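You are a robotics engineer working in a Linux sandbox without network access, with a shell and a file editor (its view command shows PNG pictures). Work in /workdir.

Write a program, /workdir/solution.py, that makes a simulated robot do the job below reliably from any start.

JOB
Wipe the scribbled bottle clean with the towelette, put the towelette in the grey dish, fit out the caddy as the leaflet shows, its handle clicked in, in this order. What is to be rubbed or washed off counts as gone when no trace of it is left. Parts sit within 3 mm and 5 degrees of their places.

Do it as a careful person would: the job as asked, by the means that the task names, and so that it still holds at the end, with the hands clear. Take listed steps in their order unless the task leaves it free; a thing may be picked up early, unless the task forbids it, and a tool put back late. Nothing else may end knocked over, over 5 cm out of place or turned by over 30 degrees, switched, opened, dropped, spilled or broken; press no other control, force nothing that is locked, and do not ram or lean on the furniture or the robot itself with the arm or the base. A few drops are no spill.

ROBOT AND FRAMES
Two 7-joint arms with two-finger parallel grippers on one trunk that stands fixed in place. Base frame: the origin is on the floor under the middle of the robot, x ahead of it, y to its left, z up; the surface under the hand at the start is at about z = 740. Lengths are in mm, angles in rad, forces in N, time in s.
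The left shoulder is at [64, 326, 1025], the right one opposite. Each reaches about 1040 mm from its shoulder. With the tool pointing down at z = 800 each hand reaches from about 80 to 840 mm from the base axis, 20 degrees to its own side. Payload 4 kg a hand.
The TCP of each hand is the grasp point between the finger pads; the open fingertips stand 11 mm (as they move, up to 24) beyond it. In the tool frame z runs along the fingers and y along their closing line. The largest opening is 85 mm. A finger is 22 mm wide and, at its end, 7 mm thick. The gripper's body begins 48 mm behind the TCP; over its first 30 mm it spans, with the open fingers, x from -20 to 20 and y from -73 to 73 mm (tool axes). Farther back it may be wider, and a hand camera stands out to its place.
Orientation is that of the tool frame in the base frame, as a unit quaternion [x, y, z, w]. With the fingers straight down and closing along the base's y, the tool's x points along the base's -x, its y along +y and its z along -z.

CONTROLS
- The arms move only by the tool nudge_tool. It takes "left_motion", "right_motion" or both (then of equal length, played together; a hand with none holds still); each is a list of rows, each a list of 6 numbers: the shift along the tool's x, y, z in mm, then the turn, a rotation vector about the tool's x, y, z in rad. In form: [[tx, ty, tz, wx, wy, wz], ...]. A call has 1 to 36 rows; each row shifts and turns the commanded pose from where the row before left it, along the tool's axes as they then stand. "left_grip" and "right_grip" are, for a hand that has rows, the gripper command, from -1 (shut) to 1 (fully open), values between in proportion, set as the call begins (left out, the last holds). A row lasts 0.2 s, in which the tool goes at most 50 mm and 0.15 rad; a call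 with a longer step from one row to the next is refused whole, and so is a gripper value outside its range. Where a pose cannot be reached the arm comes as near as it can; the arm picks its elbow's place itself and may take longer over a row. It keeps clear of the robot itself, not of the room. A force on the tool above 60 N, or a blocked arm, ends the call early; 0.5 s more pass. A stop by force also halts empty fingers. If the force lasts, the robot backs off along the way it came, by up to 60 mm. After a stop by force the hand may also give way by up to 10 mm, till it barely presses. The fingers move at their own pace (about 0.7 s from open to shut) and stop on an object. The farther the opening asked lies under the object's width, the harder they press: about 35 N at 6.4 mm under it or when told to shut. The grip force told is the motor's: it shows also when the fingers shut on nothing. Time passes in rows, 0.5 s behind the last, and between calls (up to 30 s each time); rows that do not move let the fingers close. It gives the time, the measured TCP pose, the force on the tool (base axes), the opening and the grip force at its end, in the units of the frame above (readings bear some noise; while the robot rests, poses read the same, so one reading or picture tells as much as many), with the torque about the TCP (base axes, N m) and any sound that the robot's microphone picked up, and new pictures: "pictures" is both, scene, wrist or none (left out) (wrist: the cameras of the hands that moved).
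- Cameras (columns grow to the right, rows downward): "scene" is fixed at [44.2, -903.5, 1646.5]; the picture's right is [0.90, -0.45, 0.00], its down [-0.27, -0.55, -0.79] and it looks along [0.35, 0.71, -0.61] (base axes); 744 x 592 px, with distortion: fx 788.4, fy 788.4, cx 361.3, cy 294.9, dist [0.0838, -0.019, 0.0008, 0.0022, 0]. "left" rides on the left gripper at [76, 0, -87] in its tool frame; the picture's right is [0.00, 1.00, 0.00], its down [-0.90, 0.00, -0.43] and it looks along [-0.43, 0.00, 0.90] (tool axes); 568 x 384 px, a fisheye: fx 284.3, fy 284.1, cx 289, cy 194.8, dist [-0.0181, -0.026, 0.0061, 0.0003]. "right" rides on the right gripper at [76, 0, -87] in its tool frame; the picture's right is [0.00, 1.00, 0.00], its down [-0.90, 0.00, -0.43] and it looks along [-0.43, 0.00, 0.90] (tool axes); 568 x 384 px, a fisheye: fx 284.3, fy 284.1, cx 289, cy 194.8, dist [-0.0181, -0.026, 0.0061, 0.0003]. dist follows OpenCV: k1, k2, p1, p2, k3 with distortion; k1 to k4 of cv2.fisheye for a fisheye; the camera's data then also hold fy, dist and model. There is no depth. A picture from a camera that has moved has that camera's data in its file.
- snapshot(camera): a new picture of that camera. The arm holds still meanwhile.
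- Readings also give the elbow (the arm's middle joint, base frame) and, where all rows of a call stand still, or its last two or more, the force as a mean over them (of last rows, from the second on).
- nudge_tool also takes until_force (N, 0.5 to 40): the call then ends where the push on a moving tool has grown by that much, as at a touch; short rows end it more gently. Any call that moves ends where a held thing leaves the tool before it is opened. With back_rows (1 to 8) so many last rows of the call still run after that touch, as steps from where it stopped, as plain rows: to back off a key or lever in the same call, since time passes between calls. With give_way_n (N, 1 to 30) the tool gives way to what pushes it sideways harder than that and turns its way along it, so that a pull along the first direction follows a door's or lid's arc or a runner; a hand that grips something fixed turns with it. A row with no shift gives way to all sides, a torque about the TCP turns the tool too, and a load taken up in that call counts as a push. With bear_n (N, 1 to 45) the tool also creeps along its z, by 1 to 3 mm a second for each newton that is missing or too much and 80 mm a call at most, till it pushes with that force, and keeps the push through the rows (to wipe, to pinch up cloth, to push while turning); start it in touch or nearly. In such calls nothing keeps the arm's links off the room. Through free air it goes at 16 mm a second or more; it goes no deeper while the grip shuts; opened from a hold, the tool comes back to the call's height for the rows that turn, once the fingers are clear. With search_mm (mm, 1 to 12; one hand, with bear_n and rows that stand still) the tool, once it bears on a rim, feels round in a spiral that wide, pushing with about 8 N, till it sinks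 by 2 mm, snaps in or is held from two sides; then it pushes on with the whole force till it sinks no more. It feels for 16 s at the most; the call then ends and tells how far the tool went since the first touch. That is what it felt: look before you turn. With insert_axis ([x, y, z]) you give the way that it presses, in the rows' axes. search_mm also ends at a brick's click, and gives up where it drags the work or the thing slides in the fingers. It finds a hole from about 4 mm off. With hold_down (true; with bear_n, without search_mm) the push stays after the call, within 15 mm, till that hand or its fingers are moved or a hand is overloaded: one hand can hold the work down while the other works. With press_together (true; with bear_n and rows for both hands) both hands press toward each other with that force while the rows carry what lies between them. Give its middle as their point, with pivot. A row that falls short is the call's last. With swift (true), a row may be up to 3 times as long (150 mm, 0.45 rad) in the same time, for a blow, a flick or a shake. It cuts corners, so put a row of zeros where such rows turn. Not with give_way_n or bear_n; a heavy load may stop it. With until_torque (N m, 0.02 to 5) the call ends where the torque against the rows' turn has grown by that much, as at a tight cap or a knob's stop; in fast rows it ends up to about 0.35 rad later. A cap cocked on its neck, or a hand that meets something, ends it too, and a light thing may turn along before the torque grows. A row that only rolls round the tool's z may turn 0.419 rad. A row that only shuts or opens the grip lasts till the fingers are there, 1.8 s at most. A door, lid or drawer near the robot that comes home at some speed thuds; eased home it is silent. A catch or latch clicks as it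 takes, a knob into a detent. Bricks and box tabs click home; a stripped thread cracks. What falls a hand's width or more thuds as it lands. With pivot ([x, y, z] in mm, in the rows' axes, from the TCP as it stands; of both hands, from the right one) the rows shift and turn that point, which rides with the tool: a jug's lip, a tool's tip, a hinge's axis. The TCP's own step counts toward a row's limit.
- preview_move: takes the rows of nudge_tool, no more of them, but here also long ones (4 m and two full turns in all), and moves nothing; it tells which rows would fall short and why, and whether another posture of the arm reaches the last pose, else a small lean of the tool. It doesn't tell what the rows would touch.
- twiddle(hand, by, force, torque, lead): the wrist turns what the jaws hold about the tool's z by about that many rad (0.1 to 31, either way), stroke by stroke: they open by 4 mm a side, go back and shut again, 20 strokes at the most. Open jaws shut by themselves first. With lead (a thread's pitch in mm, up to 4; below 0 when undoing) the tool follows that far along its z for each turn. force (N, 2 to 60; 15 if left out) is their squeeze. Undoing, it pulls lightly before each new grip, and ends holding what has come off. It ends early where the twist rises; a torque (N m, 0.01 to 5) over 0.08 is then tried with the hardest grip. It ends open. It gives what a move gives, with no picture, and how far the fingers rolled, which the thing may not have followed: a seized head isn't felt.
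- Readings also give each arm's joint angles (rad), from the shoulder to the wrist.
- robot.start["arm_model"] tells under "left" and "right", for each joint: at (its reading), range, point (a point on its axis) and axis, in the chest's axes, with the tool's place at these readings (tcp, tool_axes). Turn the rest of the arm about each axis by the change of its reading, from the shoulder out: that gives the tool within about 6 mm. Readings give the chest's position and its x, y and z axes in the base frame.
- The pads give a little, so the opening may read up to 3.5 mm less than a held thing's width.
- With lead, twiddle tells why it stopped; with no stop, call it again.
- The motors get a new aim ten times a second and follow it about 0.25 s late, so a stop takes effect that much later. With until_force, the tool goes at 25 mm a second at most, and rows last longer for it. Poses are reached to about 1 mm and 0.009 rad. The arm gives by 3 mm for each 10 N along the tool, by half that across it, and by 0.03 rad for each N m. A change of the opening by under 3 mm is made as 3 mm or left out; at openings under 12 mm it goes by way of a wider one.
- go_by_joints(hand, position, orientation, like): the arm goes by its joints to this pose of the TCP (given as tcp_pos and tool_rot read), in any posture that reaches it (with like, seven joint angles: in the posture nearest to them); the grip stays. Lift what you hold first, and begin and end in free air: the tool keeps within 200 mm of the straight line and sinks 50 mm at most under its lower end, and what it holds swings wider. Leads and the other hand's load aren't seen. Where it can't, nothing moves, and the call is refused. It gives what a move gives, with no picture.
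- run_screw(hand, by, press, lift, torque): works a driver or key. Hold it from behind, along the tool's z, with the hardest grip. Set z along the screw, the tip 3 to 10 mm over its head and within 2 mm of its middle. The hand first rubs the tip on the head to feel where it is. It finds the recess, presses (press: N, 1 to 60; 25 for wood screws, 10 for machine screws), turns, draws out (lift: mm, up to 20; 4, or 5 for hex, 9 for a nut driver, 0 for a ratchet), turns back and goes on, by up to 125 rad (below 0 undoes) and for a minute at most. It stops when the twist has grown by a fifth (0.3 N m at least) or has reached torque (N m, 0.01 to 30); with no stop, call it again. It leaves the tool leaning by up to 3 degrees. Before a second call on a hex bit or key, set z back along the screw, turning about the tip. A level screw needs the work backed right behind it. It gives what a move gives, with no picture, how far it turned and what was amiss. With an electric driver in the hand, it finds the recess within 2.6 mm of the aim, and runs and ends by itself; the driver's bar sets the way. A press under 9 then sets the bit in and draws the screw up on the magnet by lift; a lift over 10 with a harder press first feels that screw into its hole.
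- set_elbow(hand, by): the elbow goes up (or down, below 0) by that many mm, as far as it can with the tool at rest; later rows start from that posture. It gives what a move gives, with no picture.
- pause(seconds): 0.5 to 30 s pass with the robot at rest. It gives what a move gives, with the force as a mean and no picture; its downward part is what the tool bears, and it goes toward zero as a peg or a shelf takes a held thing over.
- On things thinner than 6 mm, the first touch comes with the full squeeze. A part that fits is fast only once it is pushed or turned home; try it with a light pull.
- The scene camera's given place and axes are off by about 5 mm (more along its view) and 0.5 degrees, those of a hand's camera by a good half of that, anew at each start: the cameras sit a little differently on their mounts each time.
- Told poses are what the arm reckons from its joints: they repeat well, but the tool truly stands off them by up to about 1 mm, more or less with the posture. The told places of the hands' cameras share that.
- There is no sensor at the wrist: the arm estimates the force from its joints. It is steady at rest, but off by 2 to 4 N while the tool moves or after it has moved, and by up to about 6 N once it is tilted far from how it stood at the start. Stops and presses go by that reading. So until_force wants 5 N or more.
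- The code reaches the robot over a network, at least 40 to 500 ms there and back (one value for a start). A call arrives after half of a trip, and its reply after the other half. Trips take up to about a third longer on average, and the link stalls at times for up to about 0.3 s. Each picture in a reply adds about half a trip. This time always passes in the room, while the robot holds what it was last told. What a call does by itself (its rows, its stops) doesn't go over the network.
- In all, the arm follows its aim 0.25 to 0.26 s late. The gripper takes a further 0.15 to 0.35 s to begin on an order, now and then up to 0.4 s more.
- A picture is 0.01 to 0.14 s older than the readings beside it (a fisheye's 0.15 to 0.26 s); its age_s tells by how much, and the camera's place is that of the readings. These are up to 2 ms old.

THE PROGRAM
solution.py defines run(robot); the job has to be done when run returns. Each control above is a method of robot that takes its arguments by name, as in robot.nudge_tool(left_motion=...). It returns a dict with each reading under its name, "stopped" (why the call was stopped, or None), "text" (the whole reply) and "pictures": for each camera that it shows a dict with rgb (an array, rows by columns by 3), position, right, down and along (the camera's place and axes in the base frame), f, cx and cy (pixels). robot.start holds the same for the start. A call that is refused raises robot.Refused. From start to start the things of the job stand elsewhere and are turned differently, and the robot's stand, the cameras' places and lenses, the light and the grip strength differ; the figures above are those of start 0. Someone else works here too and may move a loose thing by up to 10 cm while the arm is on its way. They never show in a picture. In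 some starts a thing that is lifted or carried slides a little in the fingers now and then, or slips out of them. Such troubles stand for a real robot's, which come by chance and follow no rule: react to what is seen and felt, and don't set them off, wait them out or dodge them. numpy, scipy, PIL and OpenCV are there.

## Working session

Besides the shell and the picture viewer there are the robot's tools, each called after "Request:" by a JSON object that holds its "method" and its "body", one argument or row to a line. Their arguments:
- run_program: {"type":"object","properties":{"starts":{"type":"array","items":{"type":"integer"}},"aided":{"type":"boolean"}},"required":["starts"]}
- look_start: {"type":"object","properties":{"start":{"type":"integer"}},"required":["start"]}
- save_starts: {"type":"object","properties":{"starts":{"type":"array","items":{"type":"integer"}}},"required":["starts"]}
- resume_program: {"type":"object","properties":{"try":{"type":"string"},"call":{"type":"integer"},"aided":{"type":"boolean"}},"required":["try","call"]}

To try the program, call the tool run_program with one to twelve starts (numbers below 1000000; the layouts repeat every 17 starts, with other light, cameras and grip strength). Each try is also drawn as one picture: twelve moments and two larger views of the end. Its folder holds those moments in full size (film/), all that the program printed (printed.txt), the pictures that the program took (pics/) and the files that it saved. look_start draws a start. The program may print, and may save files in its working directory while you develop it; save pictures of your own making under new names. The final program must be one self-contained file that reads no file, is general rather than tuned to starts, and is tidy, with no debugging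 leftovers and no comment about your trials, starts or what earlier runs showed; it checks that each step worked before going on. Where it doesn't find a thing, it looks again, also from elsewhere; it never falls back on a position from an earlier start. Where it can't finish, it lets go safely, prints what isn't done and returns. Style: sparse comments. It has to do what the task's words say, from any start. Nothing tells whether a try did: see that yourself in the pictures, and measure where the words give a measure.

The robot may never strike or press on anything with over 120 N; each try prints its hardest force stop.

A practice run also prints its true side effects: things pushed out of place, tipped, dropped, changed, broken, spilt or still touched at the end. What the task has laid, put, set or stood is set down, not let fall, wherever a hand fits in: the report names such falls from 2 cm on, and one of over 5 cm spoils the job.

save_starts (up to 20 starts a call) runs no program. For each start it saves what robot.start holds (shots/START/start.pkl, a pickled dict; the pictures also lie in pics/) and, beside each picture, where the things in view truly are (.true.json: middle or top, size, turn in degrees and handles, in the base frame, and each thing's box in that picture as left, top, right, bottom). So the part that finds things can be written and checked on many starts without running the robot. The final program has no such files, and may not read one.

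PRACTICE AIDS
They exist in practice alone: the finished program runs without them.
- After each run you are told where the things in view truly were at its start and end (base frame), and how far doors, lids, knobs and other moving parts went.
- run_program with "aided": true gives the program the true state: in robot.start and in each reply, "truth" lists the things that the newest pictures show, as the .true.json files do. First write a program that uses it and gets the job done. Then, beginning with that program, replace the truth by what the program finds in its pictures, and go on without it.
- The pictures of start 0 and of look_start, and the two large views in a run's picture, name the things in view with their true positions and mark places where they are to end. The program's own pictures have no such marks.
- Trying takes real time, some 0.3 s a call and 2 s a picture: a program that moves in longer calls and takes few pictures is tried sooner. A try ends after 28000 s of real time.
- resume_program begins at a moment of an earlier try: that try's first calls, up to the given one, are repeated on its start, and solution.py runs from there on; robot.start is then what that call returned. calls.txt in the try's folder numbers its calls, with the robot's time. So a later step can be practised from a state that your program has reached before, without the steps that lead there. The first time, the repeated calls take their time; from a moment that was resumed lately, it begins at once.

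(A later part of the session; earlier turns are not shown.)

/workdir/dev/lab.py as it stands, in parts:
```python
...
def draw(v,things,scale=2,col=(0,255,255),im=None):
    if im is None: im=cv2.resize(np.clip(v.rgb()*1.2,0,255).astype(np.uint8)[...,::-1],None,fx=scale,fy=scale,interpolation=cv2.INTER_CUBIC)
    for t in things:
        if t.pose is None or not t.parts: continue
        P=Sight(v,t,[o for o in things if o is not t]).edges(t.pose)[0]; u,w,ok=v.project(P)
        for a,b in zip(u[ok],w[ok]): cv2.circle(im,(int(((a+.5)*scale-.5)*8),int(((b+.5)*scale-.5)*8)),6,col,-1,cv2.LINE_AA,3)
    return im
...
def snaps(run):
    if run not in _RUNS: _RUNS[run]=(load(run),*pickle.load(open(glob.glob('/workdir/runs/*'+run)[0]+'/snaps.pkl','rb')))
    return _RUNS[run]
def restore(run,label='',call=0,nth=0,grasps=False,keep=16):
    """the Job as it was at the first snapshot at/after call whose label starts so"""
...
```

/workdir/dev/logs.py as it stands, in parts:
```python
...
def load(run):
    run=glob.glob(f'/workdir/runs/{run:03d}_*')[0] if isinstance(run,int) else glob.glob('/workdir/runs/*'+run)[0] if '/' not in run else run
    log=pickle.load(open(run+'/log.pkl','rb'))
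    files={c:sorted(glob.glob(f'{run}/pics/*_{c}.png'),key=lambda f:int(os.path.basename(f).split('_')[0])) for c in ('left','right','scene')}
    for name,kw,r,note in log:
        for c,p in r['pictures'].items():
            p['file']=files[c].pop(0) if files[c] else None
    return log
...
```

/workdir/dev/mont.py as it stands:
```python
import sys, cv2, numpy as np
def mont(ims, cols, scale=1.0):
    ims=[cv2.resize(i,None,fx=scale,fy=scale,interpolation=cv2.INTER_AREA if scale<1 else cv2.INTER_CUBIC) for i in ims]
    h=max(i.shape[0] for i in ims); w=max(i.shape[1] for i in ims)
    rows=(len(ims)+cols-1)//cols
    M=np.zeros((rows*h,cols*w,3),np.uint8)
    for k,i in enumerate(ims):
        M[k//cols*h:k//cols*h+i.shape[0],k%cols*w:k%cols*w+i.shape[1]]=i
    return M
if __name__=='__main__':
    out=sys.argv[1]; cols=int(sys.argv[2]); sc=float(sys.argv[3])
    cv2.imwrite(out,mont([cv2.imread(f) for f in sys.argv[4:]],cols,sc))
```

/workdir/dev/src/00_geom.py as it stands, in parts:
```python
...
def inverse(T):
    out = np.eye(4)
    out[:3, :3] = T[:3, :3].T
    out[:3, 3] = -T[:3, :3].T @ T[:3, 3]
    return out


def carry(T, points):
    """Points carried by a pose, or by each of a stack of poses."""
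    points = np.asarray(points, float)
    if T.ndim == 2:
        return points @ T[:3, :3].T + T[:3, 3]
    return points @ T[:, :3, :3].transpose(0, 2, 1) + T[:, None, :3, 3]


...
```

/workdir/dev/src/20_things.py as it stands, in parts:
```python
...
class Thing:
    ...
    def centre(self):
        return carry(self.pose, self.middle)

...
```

```bash
cd /workdir/dev; cat src/70_fitting.py; cat inject.py; grep -v '^  *\[' ../runs/020_start125/out.txt | head -30
```

```text
# ---------------------------------------------------------------- fitting out the caddy

HANDLE_LIFT = LUG_TOP - HANDLE_SEAT + 9


class Fitter(Wiper):
    """Fits out the caddy in the leaflet's order: dividers, back row, front row, handle."""

    def __init__(self, robot):
        super().__init__(robot)
        self.order = [*self.dividers, *self.bottles, self.handle]
        self.tries = dict.fromkeys(self.order, 0)
        self.reviewed = self.clicked = False

    def lay_out(self):
        """The places in the caddy's frame, with the front row toward the robot."""
        front = np.eye(4) if self.caddy.pose[:2, 1] @ self.caddy.pose[:2, 3] > 0 else FLIP
        places = [shift(0, 0, CADDY_FLOOR), *(upright(x, 0, CADDY_FLOOR, math.pi / 2) for x in (38, -38)),
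                  *(shift(x, y, CADDY_FLOOR) for y in (35.2, -35.2) for x in (-76.3, 0, 76.3)),
                  shift(0, 0, HANDLE_SEAT)]
        for thing, place in zip(self.order, places):
            turns = 1 if thing is self.oil else 16 if thing.round else 2
            self.places[thing] = [front @ place @ turn(0, 0, 2 * math.pi * k / turns) for k in range(turns)]

    def sits_well(self, thing, share=1.0):
        """The limits widen toward those of the job with every try."""
        distance, angle = self.misfit(thing)
        share *= 1 + 0.07 * np.clip(self.tries[thing] - 1, 0, 6)
        return distance < 1.85 * share and angle < 0.052 * share

    def read_label(self, thing):
        """Turns the model of the hair oil so that its label is where the pictures show it."""
        angles = np.radians(np.arange(0, 360, 2))
        normals = np.c_[np.sin(angles), -np.cos(angles), 0 * angles]
        band = 19 * normals + np.arange(42, 70, 2)[:, None, None] * UP
        label = np.where(np.abs(wrap(angles[:, None] - angles)) < math.radians(55), 1, -1)

        def turned(views):
            votes = np.zeros(len(angles))
            for sight in self.sights(thing, views):
                square = sight.skin(thing.pose, band, normals)[1]
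                chances = View.match[sight.view.code(*sight.view.project(carry(thing.pose, band))[:2])]
                votes += (np.maximum(square - 0.15, 0) * (chances[..., CREAM] - chances[..., GREEN])).sum(0)
            angle = wrap(angles[ndimage.gaussian_filter1d(label @ votes, 1.5, mode='wrap').argmax()])
            thing.pose = thing.pose @ turn(0, 0, angle)
            return abs(angle)

        turned(self.views_of(thing))
        views = []
        for _ in range(3):
            points = carry(thing.pose, [(0, -21, 45), (-17, -13, 55), (17, -13, 55), (0, -21, 70)])
            views.append(self.peek(points, 190, (0.5, 0.75, 1.0), yaw_of(thing.pose) - math.pi / 2))
            self.track(thing)
            if turned(views) < 0.6:
                break
        pose = self.adjust([(self.sights(thing, views[-1:]), thing.pose, thing.pivot, STANDING)], (4, 3, 2, 2))[0]
        thing.pose, thing.front_known = thing.pose @ turn(0, 0, yaw_of(inverse(thing.pose) @ pose)), True

    def next_thing(self):
        """What is in a hand or astray in the caddy comes first."""
        open_ = [thing for thing in self.order if thing not in self.fitted]
        urgent = [thing for thing in open_ if self.holder(thing)]
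        urgent += [thing for thing in open_[::-1] if thing not in self.waiting and self.over_caddy(thing)]
        return (urgent + open_ + [None])[0]

    def fit_out(self):
        """One move toward the finished caddy; tells whether it is finished."""
        thing = self.next_thing()
        if thing is None:
            return self.clicked or self.press_handle()
        held = self.holder(thing)
        if self.tries[thing] > 11:
            raise GiveUp(f'the {thing.name} does not get into its place')
        close = self.nearly_placed(thing) or self.over_caddy(thing) and self.sits_well(thing, 3)
        if close and not held and (thing.front_known or thing is not self.oil) and self.inspect(thing):
            return False
        if thing is self.oil and not thing.front_known:
            if held or tilt_of(thing.pose) > 0.1 or self.over_caddy(thing):
                self.stand_up(thing)
            else:
                self.read_label(thing)
        elif thing is self.handle and not held and not self.reviewed:
            self.review()
        else:
            places = [self.nearest_place(thing)] if self.nearly_placed(thing) else self.places[thing]
            goals = [(self.caddy.pose @ place, 0.0) for place in places]
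            move = self.plan(thing, goals, self.hovering(thing), SEAT)
            place = inverse(self.caddy.pose) @ move[3]
            hand = self.advance(thing, move)
            if hand:
                (self.seat_handle if thing is self.handle else self.seat)(hand, place)
        return False

    def hovering(self, thing):
        """How high over its place a thing is brought."""
        if thing is self.handle:
            return HANDLE_LIFT + 6
        if self.nearly_placed(thing):
            return NUDGE_LIFT
        return CADDY_LIFT + (SLIDE if thing in self.bottles else SLIDE / 3)

    def inspect(self, thing):
        """Measures a thing in the caddy from two new sides, and counts it as fitted if it sits well."""
        views = []
        for _ in range(2):
            top = carry(thing.pose, thing.middle * (1, 1, 1.8))
            views.append(self.peek(top, 210, (1.2, 0.95), unlike=views, ignore=(thing,)))
        self.track(self.caddy, 2, 2)
        self.track(thing, 2, 2)
        if self.sits_well(thing):
            self.fitted.append(thing)
        return thing in self.fitted

    def review(self):
        """Measures all the toiletries once more, and reopens those that no longer sit well."""
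        views = []
        for _ in range(2):
            views.append(self.peek(carry(self.caddy.pose, (0, 0, 100)), 230, (1.25, 1.1), unlike=views,
                                   ignore=(self.caddy, *self.fitted)))
        self.track(self.caddy, 2, 2)
        for thing in self.bottles:
            self.track(thing, 2, 2)
            if not self.sits_well(thing, 1.1):
                self.fitted.remove(thing)
        self.reviewed = True

    def seat(self, hand, place):
        """Lowers a divider into its channels or a toiletry into its compartment."""
        thing, height = hand.load, self.hovering(hand.load)
        self.tries[thing] += 1
        self.reviewed = False
        if height == NUDGE_LIFT:
            pose = self.caddy.pose @ place
        else:
            pose, height = self.hover(hand, place, height, self.caddy), 73.0 if thing in self.dividers else 7.0
        if not hand.line(raised(pose, height) @ hand.grasp, speed=0.3, until_force=7):
            hand.settle(raised(pose, height) @ hand.grasp, 0.6, 0.005, 3)
        hand.insist()
        high = self.lower(hand, pose, 5 if thing in self.dividers else 18, 6)
        if thing in self.dividers and 1.2 < high < 55:
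            hand.send([hand.aim] * (5 if high < 4 else 12), bear_n=12 if high < 4 else 18)
            high = (hand.at @ inverse(hand.grasp))[2, 3] - pose[2, 3]
        if high > (14 if thing in self.dividers else 24):
            hand.hold.failures += 0.5
            hand.wary = True
            hand.move(raised(pose, CADDY_LIFT) @ hand.grasp, speed=0.4)
            raise Trouble(f'the {thing.name} did not go in')
        thing.moved(pose, self.count, IN_CADDY if thing in self.dividers else STANDING)
        self.release(hand)
        if thing in self.dividers and high < 1.8:
            self.fitted.append(thing)
        self.observe(hand)
        self.track(self.caddy, 1)

    def sight_pins(self, hand):
        """The other hand's camera measures how the handle's pins stand over the lugs."""
        caddy, views = self.caddy, []
        near = caddy.pose if (hand.other.rest[:3, 3] - caddy.centre) @ caddy.pose[:3, 0] > 0 else caddy.pose @ FLIP
        hand.busy = True
        self.observe(hand)
        for x, side in ((-124.5, None), (124.5, yaw_of(near) + 0.75), (124.5, yaw_of(near) - 0.75)):
            points = carry(near, [(x, 0, LUG_TOP + dz) for dz in (2, 15, 30)])
            with contextlib.suppress(NoWay):
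                views.append(self.peek(points, 180, (0.55, 0.8, 1.05), side, views, (self.handle,)))
        self.track(caddy, 1 + len(views), 1 + len(views))
        self.check_grasp(hand)
        hand.busy = False

    def seat_handle(self, hand, place):
        """Guides the pins into the lugs and presses them home."""
        handle, caddy = self.handle, self.caddy
        self.tries[handle] += 1
        pose = self.hover(hand, place, self.hovering(handle), caddy)
        hand.settle(raised(pose, HANDLE_LIFT) @ hand.grasp)
        self.sight_pins(hand)
        pose = caddy.pose @ place
        hand.line(raised(pose, HANDLE_LIFT - 4) @ hand.grasp, speed=0.3)
        hand.settle(raised(pose, HANDLE_LIFT - 4) @ hand.grasp, 0.45, 0.004, 6)
        high = self.lower(hand, pose, 4, 8)
        if 12 < high < 22:
            hand.send([hand.aim] * 3, bear_n=10, search_mm=4, insert_axis=(-hand.aim[2, :3]).tolist())
            hand.aim = hand.at
            high = (hand.at @ inverse(hand.grasp))[2, 3] - pose[2, 3]
        if high > 9:
            hand.hold.failures += 0.3
            hand.move(raised(pose, HANDLE_LIFT + 6) @ hand.grasp, speed=0.4)
            raise Trouble('the handle did not go in')
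        self.sounds = []
        for force in (20, 30):
            if not self.heard_click():
                hand.send([hand.aim] * 7, bear_n=force, insert_axis=(-hand.aim[2, :3]).tolist())
        self.clicked = self.heard_click()
        handle.moved(pose, self.count, IN_CADDY)
        self.fitted.append(handle)
        self.release(hand)

    def heard_click(self):
        return any(word in sound for sound in self.sounds for word in ('snap', 'click'))

    def press_handle(self):
        """Presses on the bar with shut fingertips until the handle clicks."""
        handle = self.handle
        self.fitted.remove(handle)
        if not self.inspect(handle):
            return False
        self.sounds = []
        for x in (0, 75, -75):
            top = carry(handle.pose, (x, 0, 138.5))
            options = [(hand, hanging(top, yaw_of(handle.pose) + yaw, lean * handle.pose[:3, 0])
                        @ shift(0, 0, -tip_reach(0)))
                       for lean in (0, 0.15, -0.15) for hand in self.hands for yaw in (math.pi / 2, -math.pi / 2)]
            hand, tool = max(options, key=lambda option: min(option[0].slack(raised(option[1], 30)[None])[0], 0.15))
            hand.travel(raised(tool, 30), 0.0)
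            hand.line(raised(tool, -6), speed=0.3, until_force=6)
            for force in (35, 45):
                if not self.heard_click():
                    hand.send([hand.aim] * 8, bear_n=force, insert_axis=(-hand.aim[2, :3]).tolist())
            hand.move(raised(tool, 45), speed=0.5)
            if self.heard_click():
                self.clicked = True
                return True
        raise GiveUp('the handle was not heard to click in')

# ---- practice only: the hand opens in mid-carry, to exercise the recovery code
_LIMIT = [700]
_follow = Hand.follow
def _drop_follow(hand, way, width=None):
    job, t = hand.cell, hand.load
    if not hasattr(job, '_todo'):
        job._rng = np.random.default_rng(int(1000 * job.robot.start['pictures']['left']['f']))
        job._todo = _CHOOSE(job, job._rng)
    if t in job._todo and gap(way[0][0], way[-1][-1])[0] > 120:
        job._todo.remove(t)
        poses = [T for leg in way for T in resampled(leg)]
        k = max(int(len(poses) * job._rng.uniform(0.15, 1.0)), 2)
        opening = hand.opening
        hand.send(poses[:k - 1]); hand.send(poses[k - 1:k + 2], min(opening + 14, 85)); hand.send([hand.aim] * 4); hand.grip(0.0)
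        raise Trouble(f'TEST DROP {t.name} at {hand.at[:3, 3].round()}')
    return _follow(hand, way, width)
Hand.follow = _drop_follow
def _CHOOSE(job, rng):
    return [job.handle, job.dividers[rng.choice([0, 0, 1, 2])], job.bottles[rng.integers(6)]]
[1] survey 
= -> 
    leaflet [821.  28. 872.] y-91 t0
    caddy [576.  52. 775.] y-98 t0 ERR [ 0.9 -0.9  0.2] 0.4 t0
    dish [363. 339. 751.] y-90 t0
    stand [574. 356. 752.] y-82 t0 ERR [ 1.6 -0.4  0. ] 0.1 t0
    towelette [354.  74. 743.] y-4 t0 ERR [ 0.6  5.2 -2. ] -3.7 tNone
    handle [632. 365. 815.] y-82 t0 ERR [ 1.3 -0.   0.5] 0.1 t0
    long divider [593. 359. 783.] y-82 t1 ERR [0.9 0.3 0.1] 0.2 t0
    first short divider [553. 354. 783.] y-82 t0 ERR [ 0.9 -0.1  0.1] 0.3 t0
    second short divider [513. 347. 783.] y-82 t0 ERR [-0.1 -1.1  0.2] 0.2 t0
    conditioner bottle [ 389. -183.  806.] y-5 t0 ERR [ 0.7 -0.8 -0. ] 0.5 t0
    hair oil [ 615. -196.  804.] y-42 t0 ERR [ 0.7 -0.9 -0.1] -1.9 t0
    bath foam [ 425. -382.  803.] y136 t0 ERR [ 0.1 -0.5 -0.1] 0.2 t0
    hand cream [ 590. -322.  800.] y-104 t0 ERR [ 0.4 -0.8 -0. ] 1.2 t0
    deodorant [ 466. -209.  796.] y-121 t0 ERR [ 0.4 -0.5 -0.1] 1.4 t0
    talc [328. -75. 797.] y25 t0 ERR [-0.5 -0.6 -0. ] -11.0 t0
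[20] plan long divider -> (goal left <seat c0.0 w39> [576 52 744] None)
[20] take left long divider <seat c0.0 w39>
[27] seat left
Trying again: TEST DROP long divider at [580. 316. 964.]
[31] recover 
[31] locate long divider
= -> [623 347 772] y91 t80 ERR [0.9 -0.1 0 ] 0.4 t79 LOOSE
[35] plan long divider RAISED there is no way to move the long divider
Trying again: there is no way to move the long divider
[35] recover 
[35] locate long divider
= -> [623 348 772] y91 t79 ERR [0.6 0.6 -0.1] 0.1 t79 LOOSE
[39] plan long divider RAISED there is no way to move the long divider
```

```bash
cd /workdir/dev; cat src/10_motion.py
```

```text
# ---------------------------------------------------------------- the arms

UPPER_ARM, FOREARM, HAND_LENGTH = 420.8, 314.5, 309.5
FULL_OPENING = 85.3
ROW_MM, ROW_RAD = 47.0, 0.142


def tip_reach(opening):
    """How far the fingertips stand beyond the TCP."""
    return math.sqrt(57.15 ** 2 - (opening / 2 - 5.1) ** 2) - 32.0


def hand_balls(opening):
    """Balls (x, y, z, radius) that fill the gripper, its camera and the wrist."""
    w, tip = opening / 2, tip_reach(opening)
    knuckle = np.array([w + 23, tip - 49])
    crank = np.array([np.interp(opening, (0, 38, 85), v) for v in ((55, 61, 62), (-63, -71, -85))])
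    finger = [(x, w + 3.5, tip - 3.5, 3.5) for x in (-7.5, 0, 7.5)]
    finger += [(x, w + 6.5, tip - s, 6.5) for x in (-5, 5) for s in (12, 20, 28, 36)]
    finger += [(x, *(knuckle + t * (crank - knuckle)), 8.5) for x in (-4, 4) for t in (0, .33, .66, 1)]
    finger += [(x, w + 9 + t * (4 - w), tip - 46 - t * (tip + 38), 8) for x in (-10, 10) for t in (0, .3, .6)]
    finger += [(0, 12, -63, 15), (0, 22, -84, 20), (0, 24, -116, 14), (21, 12, -116, 14), (-21, 12, -116, 14),
               (62, 28, -157, 22)]
    middle = [(82, 0, -99, 20), (52, 0, -116, 11), (62, 0, -157, 22), (-42, 0, -98, 21), (0, 0, -135, 39),
              (0, 0, -172, 41), (0, 0, -212, 41), (0, 0, -255, 46), (0, 0, -305, 55)]
    finger = np.array(finger)
    return np.vstack([finger, finger * (1, -1, 1, 1), middle])


def limb_balls(shoulder, elbow, wrist):
    steps = np.linspace(0, 1, 6)[:-1, None]
    points = np.concatenate([a[..., None, :] + steps * (b - a)[..., None, :]
                             for a, b in ((np.broadcast_to(shoulder, elbow.shape), elbow), (elbow, wrist))], -2)
    return points, np.full(points.shape[-2], 58.0)


def posture(shoulder, poses):
    """Wrist, elbow (raised), reach, wrist bend, wrist roll and the forearm's roll for a stack of tool poses."""
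    z = poses[:, :3, 2]
    wrist = poses[:, :3, 3] - HAND_LENGTH * z
    reach = np.linalg.norm(wrist - shoulder, axis=1)
    out = (wrist - shoulder) / reach[:, None]
    span = np.minimum(reach, UPPER_ARM + FOREARM - 0.1)
    along = (UPPER_ARM ** 2 - FOREARM ** 2 + span ** 2) / (2 * span)
    height = np.sqrt(np.maximum(UPPER_ARM ** 2 - along ** 2, 0))
    elbow = shoulder + along[:, None] * out + height[:, None] * unit(UP - out * out[:, 2:])
    forearm, across = unit(wrist - elbow), unit(np.cross(UP, out))
    fore = np.einsum('ni,nij->nj', forearm, poses[:, :3, :3])
    wring = np.abs(np.arctan2((z * across).sum(1), (z * np.cross(across, forearm)).sum(1)))
    return wrist, elbow, reach, np.arccos(np.clip(fore[:, 2], -1, 1)), np.arctan2(fore[:, 1], fore[:, 0]), wring


def resampled(keys, speed=1.0):
    """One pose a row along a chain of poses, eased in and out."""
    lengths = [max(d / ROW_MM, a / ROW_RAD) for d, a in (gap(A, B) for A, B in zip(keys, keys[1:]))]
    marks = np.concatenate([[0], np.cumsum(lengths)])
    steps = []
    while sum(steps) < marks[-1] or not steps:
        n = len(steps) + 1
        steps = [min(speed, 0.3 * (min(i, n - 1 - i) + 1)) for i in range(n)]
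    poses = []
    for s in np.cumsum(steps) * marks[-1] / sum(steps):
        i = min(np.searchsorted(marks, s, side='right') - 1, len(lengths) - 1)
        poses.append(between(keys[i], keys[i + 1], min((s - marks[i]) / max(lengths[i], 1e-9), 1.0)))
    return poses


def state_of(T):
    """A tool pose as position, yaw and the lean in the yawed frame."""
    lean, yaw = lean_and_yaw(T @ DOWN)
    return np.array([*T[:3, 3], yaw, *carry(turn(0, 0, -yaw), lean)[:2]])


def poses_of(states):
    spins = Rotation.from_rotvec(states[:, 3:4] * UP) * Rotation.from_rotvec(np.c_[states[:, 4:], np.zeros(len(states))])
    return stacked(spins, states[:, :3]) @ DOWN


class Hand:
    """One arm: readings, moves, and the search for free ways."""

    def __init__(self, cell, side):
        self.cell, self.side = cell, side
        start = cell.robot.start
        foot = start['arm_model'][side]['point'][0]
        self.shoulder = np.array(start['chest position']) + (foot[0], foot[1], 0)
        self.sign = 1 if side == 'left' else -1
        self.aim = self.at
        self.load = None
        self.grasp = None
        self.hold = None
        self.pinch = 0.0
        self.busy = False
        self.astray = False
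        self.wary = False

    def reading(self, name):
        return self.cell.reply[f'{self.side}_{name}']

    @property
    def at(self):
        T = shift(self.reading('tcp_pos'))
        T[:3, :3] = Rotation.from_quat(self.reading('tool_rot')).as_matrix()
        return T

    @property
    def opening(self):
        return self.reading('opening')

    @property
    def force(self):
        return np.array(self.reading('wrist_force'))

    @property
    def other(self):
        return self.cell.right if self.side == 'left' else self.cell.left

    def bearing(self, point):
        return math.atan2(point[1] - self.shoulder[1], point[0] - self.shoulder[0])

    def leans(self, point):
        """Rotation vectors that tip a hanging tool over a point toward the shoulder or away, the least first."""
        return [s * np.cross(heading(self.bearing(point)), UP) for s in (0, -0.12, 0.2, -0.25, 0.4, -0.4, 0.55)]

    def send(self, poses, width=None, **options):
        """Runs one row for each pose. Returns why it stopped, if it did."""
        for first in range(0, len(poses), 36):
            rows = []
            for T in poses[first:first + 36]:
                step = inverse(self.aim) @ T
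                rows.append([round(float(v), 5) for v in (*step[:3, 3], *rotvec(step))])
                self.aim = T
            order = {f'{self.side}_motion': rows}
            if width is not None:
                order[f'{self.side}_grip'] = float(np.clip(2 * width / FULL_OPENING - 1, -1, 1))
            reply = self.cell.call('nudge_tool', **order, **options)
            why = reply['stopped'] or ('out of reach' in reply['text'] and 'out of reach')
            distance, angle = gap(self.aim, self.at)
            if why or distance > 2.2 or angle > 0.02:
                self.aim = self.at
            if why:
                return why
        return None

    def line(self, *keys, speed=1.0, **options):
        """Goes straight from pose to pose, slowing down at each."""
        legs = zip((self.aim, *keys), keys)
        return self.send([T for leg in legs for T in resampled(leg, speed)], **options)

    def move(self, *keys, **options):
        why = self.line(*keys, **options)
        if why:
            raise Trouble(f'the {self.side} hand was stopped: {why}')

    def grip(self, width):
        self.send([self.aim], width)

    def settle(self, goal, mm=0.7, rad=0.005, tries=4):
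        """Corrects the pose until the reading is that near to the goal."""
        for _ in range(tries):
            distance, angle = gap(self.at, goal)
            if distance <= mm and angle <= rad:
                return
            self.aim = between(self.aim, self.at, 0.5) if distance > 1.2 or angle > 0.009 else self.aim
            self.line(goal)

    def holding(self):
        """Whether the load is still between the fingers."""
        if self.reading('finger_force') < 8:
            self.send([self.aim] * 4)
        return self.opening > self.pinch

    def insist(self):
        if not self.holding():
            raise Trouble(f'the {self.load.name} has slipped out of the {self.side} hand')

    def mind_elbow(self):
        sag = posture(self.shoulder, self.at[None])[1][0, 2] - self.reading('elbow')[2]
        if sag > 50:
            self.cell.call('set_elbow', hand=self.side, by=float(sag))

    def mind_wrist(self):
        """Undoes a wrist that has flipped over or wound itself up."""
        wring, bend = self.reading('joint angles')[4:6]
        if bend < 0 or abs(wring) > 2.7:
            with contextlib.suppress(Trouble):
                self.park()
            self.reset(self.aim if self.parked else self.rest)

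    def reset(self, goal):
        """Goes to a pose by the joints, into the posture that the planning assumes."""
        bend, roll = posture(self.shoulder, goal[None])[3:5]
        like = [-self.sign * self.bearing(goal[:3, 3]), 0.3, 0.0, 1.4, 0.0, bend[0], -self.sign * roll[0]]
        self.cell.call('go_by_joints', hand=self.side, position=goal[:3, 3].tolist(),
                       orientation=Rotation.from_matrix(goal[:3, :3]).as_quat().tolist(),
                       like=[float(v) for v in like])
        self.aim = goal if gap(goal, self.at)[0] < 3 else self.at

    def balls(self, loaded=True):
        """Middles and radii of balls that fill this arm and its load as they stand."""
        T, hand = self.at, self.outline(self.opening, self.load if loaded else None, self.grasp)
        limb, radii = limb_balls(self.shoulder, np.array(self.reading('elbow')), carry(T, (0, 0, -HAND_LENGTH)))
        return np.vstack([carry(T, hand[:, :3]), limb]), np.concatenate([hand[:, 3], radii])

    @staticmethod
    def outline(opening, load=None, grasp=None):
        balls = hand_balls(opening)
        if load is None:
            return balls
        return np.vstack([balls, np.c_[carry(inverse(grasp), load.balls[:, :3]), load.balls[:, 3]]])

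    def slack(self, poses):
        """How far each pose is from the arm's limits; below 0 it is beyond them."""
        reach, bend, roll, wring = posture(self.shoulder, poses)[2:]
        return np.min([(729 - reach) / 100, (reach - 290) / 100, 1.97 - bend, bend - 0.3 - 0.13 * wring,
                       2.85 - np.abs(roll), (2.15 - wring) / 2], 0)

    def swept(self, poses, opening, load=None, grasp=None):
        """Middles and radii of balls that fill this arm and its load at all of the poses."""
        balls = self.outline(opening, load, grasp)
        wrist, elbow = posture(self.shoulder, poses)[:2]
        limb, limb_radii = limb_balls(self.shoulder, elbow, wrist)
        points = np.concatenate([carry(poses, balls[:, :3]), limb[:, 3:]], 1)
        return points.reshape(-1, 3), np.tile(np.concatenate([balls[:, 3], limb_radii[3:]]), len(poses))

    def room(self, poses, opening, load=None, grasp=None, ignore=(), apart=25.0):
        """The free distance round the arm, and its load, at each pose. The other arm counts as so much nearer."""
        balls = self.swept(poses, opening, load, grasp)
        free = np.minimum(self.cell.distance(*balls, (load, self.load, self.other.load, *ignore)), 80.0)
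        if apart is not None:
            free = np.minimum(free, ball_gaps(balls, self.other.balls(self.other.load not in (load, *ignore))) - apart)
        return free.reshape(len(poses), -1).min(1)

    def unwound(self, states):
        """The states with their yaws on the branch on which the wrist's roll stays within its range."""
        states = np.array(states)
        wrist, _, _, _, roll, _ = posture(self.shoulder, poses_of(states))
        level = np.arctan2(*(wrist - self.shoulder).T[1::-1]) + math.pi + roll
        states[:, 3] = level + wrap(states[:, 3] - level)
        return states

    def waypoints(self, a, b, count):
        """States to go by: over both ends at several heights, round them, and scattered along the way."""
        rng = np.random.default_rng(count)
        states = [np.r_[p[:2], z, q[3:]] for p in (a, b) for q in (a, b)
                  for z in (p[2] + 25, *np.arange(min(a[2], b[2]) + 45, 1150, 45)) if z > p[2]]
        states += [np.r_[carry(T, (0, 0, -back)) + dz * UP, p[3:]] for p, T in zip((a, b), poses_of(np.array([a, b])))
                   for back, dz in ((50, 0), (100, 0), (170, 0), (60, 60), (100, 100))]
        states += [p + rng.normal(size=(count // 4, 6)) * (70, 70, 50, 0.3, 0.1, 0.1) for p in (a, b)]
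        hub = self.shoulder + (390, -self.sign * 130, 0)
        share, turned, leant, drawn, rise = rng.random((5, count, 1))
        points = a[:3] + share * (b[:3] - a[:3]) + rng.normal(size=(count, 3)) * (90, 90, 0)
        points += drawn ** 3 * (hub - points) + rise ** 3 * (1150 - points[:, 2:]) * UP
        turns = a[3:] + turned * (b[3:] - a[3:])
        turns[:, 1:] *= np.clip(3 * leant - 1, 0, 1)
        turns[count // 2:] += rng.normal(size=(count - count // 2, 3)) * (0.6, 0.25, 0.25)
        return self.unwound(np.vstack([*states, np.c_[points, turns]]))

    def route(self, start, goal, opening, load=None, grasp=None, apart=25.0):
        """The legs of a short free way within reach, or None. A load gets room to slide down, if there is any."""
        searches = ((38.0, 0.5, (110,)), (14.0, 0.12, (70, 260)), (7.0, 0.06, (90,)))[load is None:]
        ways = (self.way(start, goal, (opening, load, grasp), apart, *search) for search in searches)
        return next(filter(None, ways), None)

    def way(self, start, goal, burden, apart, margin, ramp, counts):
        a, b = self.unwound([state_of(start), state_of(goal)])
        tight = self.room(np.array([start, goal]), *burden, apart=apart) - 1.5
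        least = min(0.0, self.slack(np.array([start, goal])).min() - 0.02)

        def passable(poses):
            away = np.linalg.norm(poses[:, None, :3, 3] - (a[:3], b[:3]), axis=-1)
            wanted = np.minimum((tight + np.maximum(0.12 * away, ramp * (away - 25))).min(1), margin)
            return self.room(poses, *burden, apart=apart) >= wanted

        def leg(p, q):
            n = math.ceil(max(np.linalg.norm(q[:3] - p[:3]) / 16, np.linalg.norm(q[3:] - p[3:]) / 0.09, 1))
            poses = poses_of(np.linspace(p, q, n + 1))
            if self.slack(poses).min() < least or np.abs(np.diff(posture(self.shoulder, poses)[4])).max() > 1:
                return None
            return poses if passable(poses[n // 8::max(n // 4, 1)]).all() and passable(poses).all() else None

        direct = leg(a, np.r_[b[:3], a[3] + wrap(b[3] - a[3]), b[4:]])
        if direct is not None:
            return [direct]
        for count in counts:
            states = self.waypoints(a, b, count)
            states = states[self.slack(poses_of(states)) >= least]
            states = np.vstack([a, b, states[passable(poses_of(states))] if len(states) else states])
            length = np.linalg.norm(states[:, None, :3] - states[:, :3], axis=-1) / ROW_MM
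            angle = np.linalg.norm(states[:, None, 3:] - states[:, 3:], axis=-1) / ROW_RAD
            height = np.maximum(states[:, 2] - min(a[2], b[2]), 0) * (burden[1] is not None) / 160
            cost = (np.maximum(length, angle) + 0.3 * length) * (1 + height + height[:, None]) + 1.5
            legs, rooms = {}, self.room(poses_of(states), *burden, apart=apart)
            while len(legs) < 3 * count:
                total, before = dijkstra(cost, indices=0, return_predecessors=True)
                chain = [1]
                if not np.isfinite(total[chain[0]]):
                    break
                while chain[0]:
                    chain.insert(0, before[chain[0]])
                steps = list(zip(chain, chain[1:]))
                for i, j in sorted(steps, key=lambda step: rooms[list(step)].min()):
                    if (i, j) not in legs:
                        legs[i, j] = leg(states[i], states[j])
                    if legs[i, j] is None:
                        cost[i, j] = cost[j, i] = 0
                        break
                else:
                    return [legs[step] for step in steps]
        return None

    def travel(self, goal, width=None):
        """Goes to a pose along a free way; the other arm makes room unless it is at work."""
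        self.mind_wrist()
        burden = max(self.opening, width or 0), self.load, self.grasp
        apart = 0.0 if self.other.busy else 25.0
        can_yield = not (self.other.busy or self.other.parked)
        cramped = self.room(goal[None], *burden)[0] < min(14, self.room(goal[None], *burden, apart=None)[0])
        way = None if cramped and can_yield else self.route(self.aim, goal, *burden, apart)
        if way is None and can_yield:
            self.other.park()
            way = self.route(self.aim, goal, *burden, apart)
        if way is None:
            raise NoWay(f'no free way for the {self.side} hand')
        self.follow(way, width)

    def claim(self, poses, opening, ignore):
        """Has the other arm make room if it is in the way of these poses."""
        free = [self.room(poses, opening, ignore=ignore, apart=apart).min() for apart in (20.0, None)]
        if free[0] < min(free[1], 0):
            self.other.park()

    def follow(self, way, width=None):
        why = self.send([T for leg in way for T in resampled(leg)], width)
        if why:
            raise Trouble(f'the {self.side} hand was stopped: {why}')

    @property
    def rest(self):
        return hanging(self.shoulder + (370, self.sign * 130, 45), -self.sign * 1.6)

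    @property
    def parked(self):
        return np.linalg.norm(self.at[:3, 3] - self.rest[:3, 3]) < 30

    def park(self):
        if self.parked:
            return
        point = self.rest[:3, 3]
        roll = posture(self.shoulder, self.aim[None])[4][0]
        goals = [hanging(point, self.bearing(point) + math.pi + float(np.clip(roll, -2, 2)))]
        if self.load is not None:
            goals.insert(0, shift(point - self.aim[:3, 3]) @ self.aim)
        for goal in goals:
            way = self.slack(goal[None])[0] > 0 and self.route(self.aim, goal, self.opening, self.load, self.grasp)
            if way:
                return self.follow(way)
        raise NoWay(f'the {self.side} hand cannot get out of the way')
```

```bash
cd /workdir/dev; cat > t/stuck.py <<'E'
import sys; sys.path.insert(0,"/workdir/dev")
from lab import *
ims=[]
for a in sys.argv[1:]:
    run,name=a.split(':')
    log,sn,shots=snaps(run)
    n=[s[0] for s in sn if s[1].startswith('plan')][-1]
    J=restore(run,'plan',n,keep=2)
    t=[t for t in J.things if t.name.startswith(name)][0]
    print(run,n,t.name,t.centre.round(),'in stand',carry(inverse(J.stand.pose),t.centre).round(), (inverse(J.stand.pose)@t.pose)[:3,:3].round(2).tolist())
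    for v in J.views: ims.append(draw(v,[t],1))
cv2.imwrite('/tmp/a.png',mont(ims,4,0.85))
E
python3 t/stuck.py 020_start125:long 020_start126:long 020_start127:long 020_start130:long 020_start129:handle 020_start133:long; cat /tmp/find.txt | cut -c1-200 | grep -v agree
```

```text
020_start125 68 long divider [623. 347. 772.] in stand [15. 48. 32.] [[-0.99, -0.02, 0.12], [0.12, -0.17, 0.98], [0.0, 0.98, 0.17]]
020_start126 71 long divider [646. 423. 765.] in stand [34. 45. 25.] [[0.98, -0.02, 0.21], [-0.21, -0.05, 0.98], [-0.01, -1.0, -0.05]]
020_start127 75 long divider [801. 459. 766.] in stand [-0. 53. 26.] [[-1.0, -0.0, 0.0], [0.0, 0.02, 1.0], [-0.0, 1.0, -0.02]]
020_start130 66 long divider [685. 309. 766.] in stand [ 1. 30. 26.] [[-1.0, 0.0, -0.0], [0.0, 0.09, -1.0], [-0.0, -1.0, -0.09]]
020_start129 359 handle [868. 421. 748.] in stand [-95. 154.   8.] [[1.0, 0.0, -0.1], [0.1, 0.01, 0.99], [0.0, -1.0, 0.01]]
020_start133 148 long divider [529.  21. 925.] in stand [331. -77. 185.] [[0.32, -0.33, -0.89], [-0.78, 0.44, -0.44], [0.54, 0.83, -0.11]]
Traceback (most recent call last):
  File "/workdir/dev/t/find.py", line 19, in <module>
    t0=time.time(); S,T,A,vs,cams=surveyed(run)
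                                  ~~~~~~~~^^^^^
  File "/workdir/dev/t/find.py", line 4, in surveyed
    vs=views_of(run); T=vs[-1].truth; S=Scene(); S.views=vs; S.count=len(vs)
  File "/workdir/dev/lab.py", line 26, in views_of
    log=load(run); c=Stub(log); cams={}; out=[]; truth={}
  File "/workdir/dev/logs.py", line 4, in load
    log=pickle.load(open(run+'/log.pkl','rb'))
                    ~~~~^^^^^^^^^^^^^^^^^^^^^
FileNotFoundError: [Errno 2] No such file or directory: '/workdir/runs/017_start9/log.pkl'
```

View /tmp/a.png

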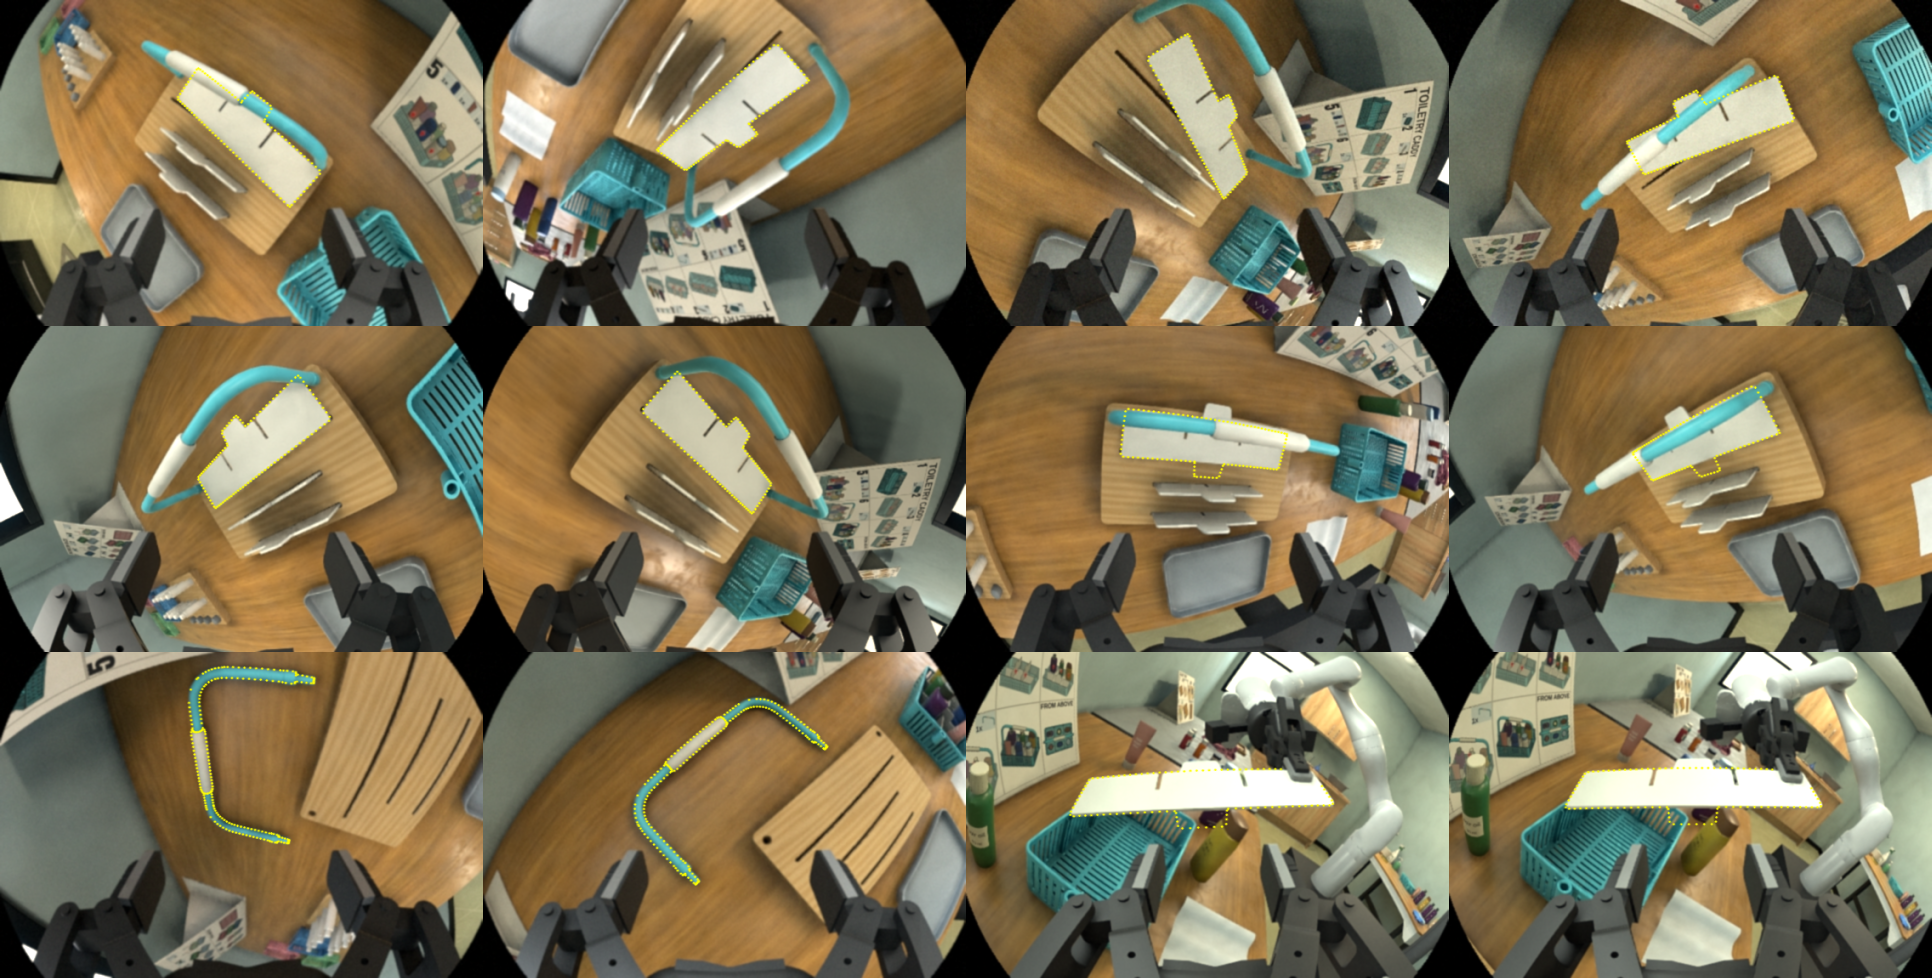

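```bash
cd /workdir/dev; (python3 t/find.py $(ls -d ../runs/0{18,19,20}_*/log.pkl | cut -d/ -f3) > /tmp/find.txt 2>&1 &) ; cat > t/slips.py <<'E'
import glob,re
for f in sorted(glob.glob('/workdir/runs/01[2-9]_*/out.txt'))+sorted(glob.glob('/workdir/runs/02*/out.txt')):
    L=open(f).read().splitlines()
    for i,l in enumerate(L):
        if 'Trying again' in l and 'slipped' in l:
            prev=[x for x in L[max(i-6,0):i] if re.match(r'\[\d+\] (take|seat|set_down|pass|hover|stand|wip)',x)][-2:]
            nxt=[x for x in L[i:i+14] if x.startswith('= ->')][:1]
            print(f.split('/')[3],l[18:50],'|',' '.join(p[:32] for p in prev),'|',re.sub(r'ERR \[.*\] \S+','',nxt[0])[4:70] if nxt else '')
E
python3 t/slips.py | cut -c1-190; ls ../runs | cut -d_ -f1 | uniq -c | tr '\n' ' '
```

```text
013_start7 conditioner bottle has slipped o | [2122] take left conditioner bot |  [559 182 812] y-92 t2  t0 LOOSE
018_start106 first short divider has slipped  | [102] take left first short divi |  [732 378 782] y-73 t1  t0 LOOSE
      1 002       1 003       1 004       1 005       1 006       2 007       3 008       2 009       1 010      12 011       4 012       8 013       8 014       4 015      12 016       1 017      12 018      12 019      12 020 
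```

```bash
cd /workdir/dev; grep -h "Trying again" ../runs/01[2-9]_*/out.txt | sed 's/Trying again: //' | sort | uniq -c | sort -rn | head -40; grep -B3 -A6 "slipped" ../runs/019_*/out.txt | cut -c8-170 | head -90
```

```text
    354 no camera gets a view of the place
     28 the bath foam is not where it was
     20 the dish is out of reach
     18 no free way for the left hand
     12 the dish is not where it was
     10 the left hand was stopped: stopped in row 5 (left hand): the held thing left the tool; the commanded pose is now the measured one
     10 the conditioner bottle did not go in
      9 there is no way to stand the conditioner bottle up
      5 the towelette was not caught
      5 the conditioner bottle is not where it was
      4 the left hand cannot get out of the way
      4 something is in the way of the conditioner bottle
      3 the right hand was stopped: stopped in row 5 (right hand): the held thing left the tool; the commanded pose is now the measured one
      3 the right hand was stopped: out of reach
      3 the long divider is not where it was
      3 the left hand was stopped: stopped in row 3 (left hand): the held thing left the tool; the commanded pose is now the measured one
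      3 the left hand was stopped: stopped in row 12 (left hand): the held thing left the tool; the commanded pose is now the measured one
      2 the left hand was stopped: stopped in row 6 (left hand): the held thing left the tool; the commanded pose is now the measured one
      2 the left hand was stopped: stopped in row 32 (left hand): the held thing left the tool; the commanded pose is now the measured one
      2 the left hand was stopped: out of reach
      2 the hand cream was not met as expected
      2 the hand cream sits badly in the fingers
      2 the hand cream is not where it was
      2 the first short divider is not where it was
      2 the conditioner bottle hangs awry in the fingers
      1 the towelette is not where it was
      1 the scribble is not on this side
      1 the right hand was stopped: stopped in row 6 (right hand): the arm was blocked (hand on the other arm); the commanded pose is now the measured one
      1 the right hand was stopped: stopped in row 4 (right hand): the held thing left the tool; the commanded pose is now the measured one
      1 the right hand was stopped: stopped in row 34 (right hand): the held thing left the tool; the commanded pose is now the measured one
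      1 the right hand was stopped: stopped in row 3 (right hand): the held thing left the tool; the commanded pose is now the measured one
      1 the right hand was stopped: stopped in row 25 (right hand): the held thing left the tool; the commanded pose is now the measured one
      1 the right hand was stopped: stopped in row 22 (right hand): the held thing left the tool; the commanded pose is now the measured one
      1 the right hand was stopped: stopped in row 19 (right hand): the held thing left the tool; the commanded pose is now the measured one
      1 the right hand was stopped: stopped in row 12 (right hand): the held thing left the tool; the commanded pose is now the measured one
      1 the left hand was stopped: stopped in row 9 (left hand): the held thing left the tool; the commanded pose is now the measured one
      1 the left hand was stopped: stopped in row 4 (left hand): the held thing left the tool; the commanded pose is now the measured one
      1 the left hand was stopped: stopped in row 34 (left hand): the held thing left the tool; the commanded pose is now the measured one
      1 the left hand was stopped: stopped in row 19 (left hand): the held thing left the tool; the commanded pose is now the measured one
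      1 the left hand was stopped: stopped in row 15 (left hand): the held thing left the tool; the commanded pose is now the measured one
```

```bash
cd /workdir/dev; cat > t/slips.py <<'E'
import glob,re,sys,pickle,os
import numpy as np
for f in sorted(glob.glob('/workdir/runs/0*/log.pkl')):
    if int(f.split('/')[3][:3])<int(sys.argv[1]): continue
    log=pickle.load(open(f,'rb')); t0={}; p0={}
    for i,(n,kw,r,note) in enumerate(log):
        for s in ('left','right'):
            if kw and kw.get(s+'_grip',1)<-0.6 : t0[s]=r['time_s']; p0[s]=np.array(r[s+'_tcp_pos']); w=r[s+'_opening']
            if r.get('stopped') and 'left the tool' in r['stopped'] and s+' hand' in r['stopped']:
                p=np.array(r[s+'_tcp_pos']); print(f.split('/')[3],i,s,note,'w',w,'dt',round(r['time_s']-t0[s],1),'from',p0[s].round(),'moved',(p-p0[s]).round(),r['stopped'][8:18],'of',len(kw[s+'_motion']))
E
python3 t/slips.py 12 | cut -c1-170
```

```text
012_start3 42 left take long divider w 38.0 dt 1.4 from [671. 416. 828.] moved [ 0. -0. 31.] in row 3 ( of 3
013_start0 310 left take bath foam w 30.4 dt 1.6 from [589.  37. 861.] moved [ 1. -0. 72.] in row 5 ( of 5
013_start0 947 left take bath foam w 30.4 dt 1.7 from [590.  36. 862.] moved [ 0.  1. 82.] in row 5 ( of 5
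013_start0 1610 left take bath foam w 30.4 dt 1.5 from [591.  36. 860.] moved [-0. -0. 72.] in row 5 ( of 5
013_start0 1646 left take bath foam w 30.4 dt 1.5 from [591.  37. 860.] moved [ 0.  1. 76.] in row 5 ( of 5
013_start0 2157 left take bath foam w 30.7 dt 1.4 from [590.  36. 859.] moved [ 0.  0. 76.] in row 5 ( of 5
013_start0 2686 left take bath foam w 30.7 dt 1.5 from [590.  37. 858.] moved [ 0.  0. 80.] in row 5 ( of 5
013_start2 1173 left take hand cream w 11.6 dt 1.6 from [620. 171. 858.] moved [ 1.  1. 69.] in row 5 ( of 5
013_start2 2608 left take hand cream w 11.6 dt 1.7 from [620. 173. 858.] moved [ 0. -0. 64.] in row 4 ( of 5
013_start3 236 left take conditioner bottle w 30.8 dt 1.5 from [614. 170. 853.] moved [-0.  0. 73.] in row 5 ( of 5
013_start3 2610 left take bath foam w 30.0 dt 2.0 from [591.  -0. 863.] moved [-0. -0. 81.] in row 5 ( of 5
013_start3 2752 left seat  w 30.8 dt 6.6 from [579.  -6. 855.] moved [ 8.  6. 88.] in row 19  of 25
013_start4 1070 right take conditioner bottle w 30.8 dt 1.3 from [ 673. -166.  850.] moved [ 1.  0. 74.] in row 5 ( of 5
013_start4 2477 right take bath foam w 30.0 dt 1.5 from [ 525. -185.  863.] moved [ 1.  0. 76.] in row 5 ( of 5
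013_start7 1411 left take conditioner bottle w 30.8 dt 1.6 from [557. 179. 852.] moved [-0.  0. 79.] in row 5 ( of 5
013_start7 2128 left take conditioner bottle w 30.8 dt 2.0 from [557. 179. 852.] moved [ 1.  1. 83.] in row 1 ( of 4
014_start0 218 left seat  w 43.5 dt 2.6 from [360.   4. 844.] moved [ 34. -16.  62.] in row 6 ( of 15
014_start3 251 left seat  w 30.0 dt 8.3 from [532. -88. 845.] moved [ 0.  0. 38.] in row 32  of 36
014_start4 131 right seat  w 30.0 dt 6.2 from [ 470. -327.  859.] moved [-34.  62. 102.] in row 5 ( of 10
015_start0 29 left set_down  w 30.7 dt 7.4 from [676. 154. 848.] moved [ -1.  -2. 105.] in row 6 ( of 25
015_start1 28 right set_down  w 30.8 dt 3.0 from [ 684. -265.  848.] moved [ 0.  0. 91.] in row 4 ( of 29
015_start2 106 right set_down  w 52.0 dt 194.1 from [ 452. -116.  838.] moved [  88. -133.   45.] in row 1 ( of 4
016_start1 176 right seat  w 30.0 dt 5.6 from [ 596. -410.  845.] moved [-95. 165. 100.] in row 19  of 28
018_start100 224 left seat  w 13.1 dt 9.3 from [ 365. -168.  853.] moved [ 95. 319. 119.] in row 32  of 36
018_start103 114 left take long divider w 38.0 dt 1.3 from [724. 290. 828.] moved [ 1. -0. 31.] in row 3 ( of 3
018_start106 109 left take first short divider w 38.4 dt 2.1 from [728. 378. 827.] moved [ 0. -0. 30.] in row 1 ( of 4
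018_start106 274 left seat  w 43.5 dt 3.8 from [758. 143. 842.] moved [-243.  -94.  100.] in row 9 ( of 15
018_start110 269 left seat  w 14.1 dt 5.7 from [676. -74. 852.] moved [-95. 152. 138.] in row 12  of 18
018_start110 298 right set_down  w 14.1 dt 594.7 from [ 549. -172.  838.] moved [76. 96. 12.] in row 34  of 36
019_start112 135 left seat  w 30.8 dt 4.5 from [500.  -0. 846.] moved [ 57.  62. 113.] in row 12  of 19
019_start112 164 left set_down  w 52.4 dt 7.5 from [462.  -0. 766.] moved [ 14. -37.  99.] in row 11  of 35
019_start112 200 right seat  w 52.4 dt 10.8 from [ 559. -321.  843.] moved [-11.  18.  15.] in row 22  of 36
019_start115 237 left seat  w 30.0 dt 4.0 from [459. -94. 845.] moved [ 69. 200. 106.] in row 12  of 15
019_start115 269 left seat  w 43.7 dt 5.0 from [681. -20. 842.] moved [-104.   21.   90.] in row 15  of 28
019_start117 200 left seat  w 29.9 dt 8.7 from [ 487. -171.  859.] moved [ 54.  77. 109.] in row 34  of 36
019_start119 113 left take first short divider w 38.1 dt 1.2 from [561. 407. 828.] moved [-1. -0. 30.] in row 3 ( of 3
019_start119 182 right seat  w 36.6 dt 11.4 from [ 582. -138.  845.] moved [ 47. 107. 123.] in row 25  of 32
019_start121 38 right  w 52.1 dt 15.3 from [ 452. -115.  839.] moved [ 33. 238.   2.] in row 3 ( of 3
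019_start121 335 right seat  w 30.0 dt 4.5 from [ 606. -339.  840.] moved [-92. 157.  85.] in row 12  of 25
019_start122 179 left take_towelette  w 2.0 dt 0.0 from [322. 386. 766.] moved [0. 0. 0.] in row 1 ( of 7
020_start134 93 left seat  w 38.1 dt 3.5 from [582. 432. 828.] moved [-39. -31.  55.] in row 5 ( of 22
```

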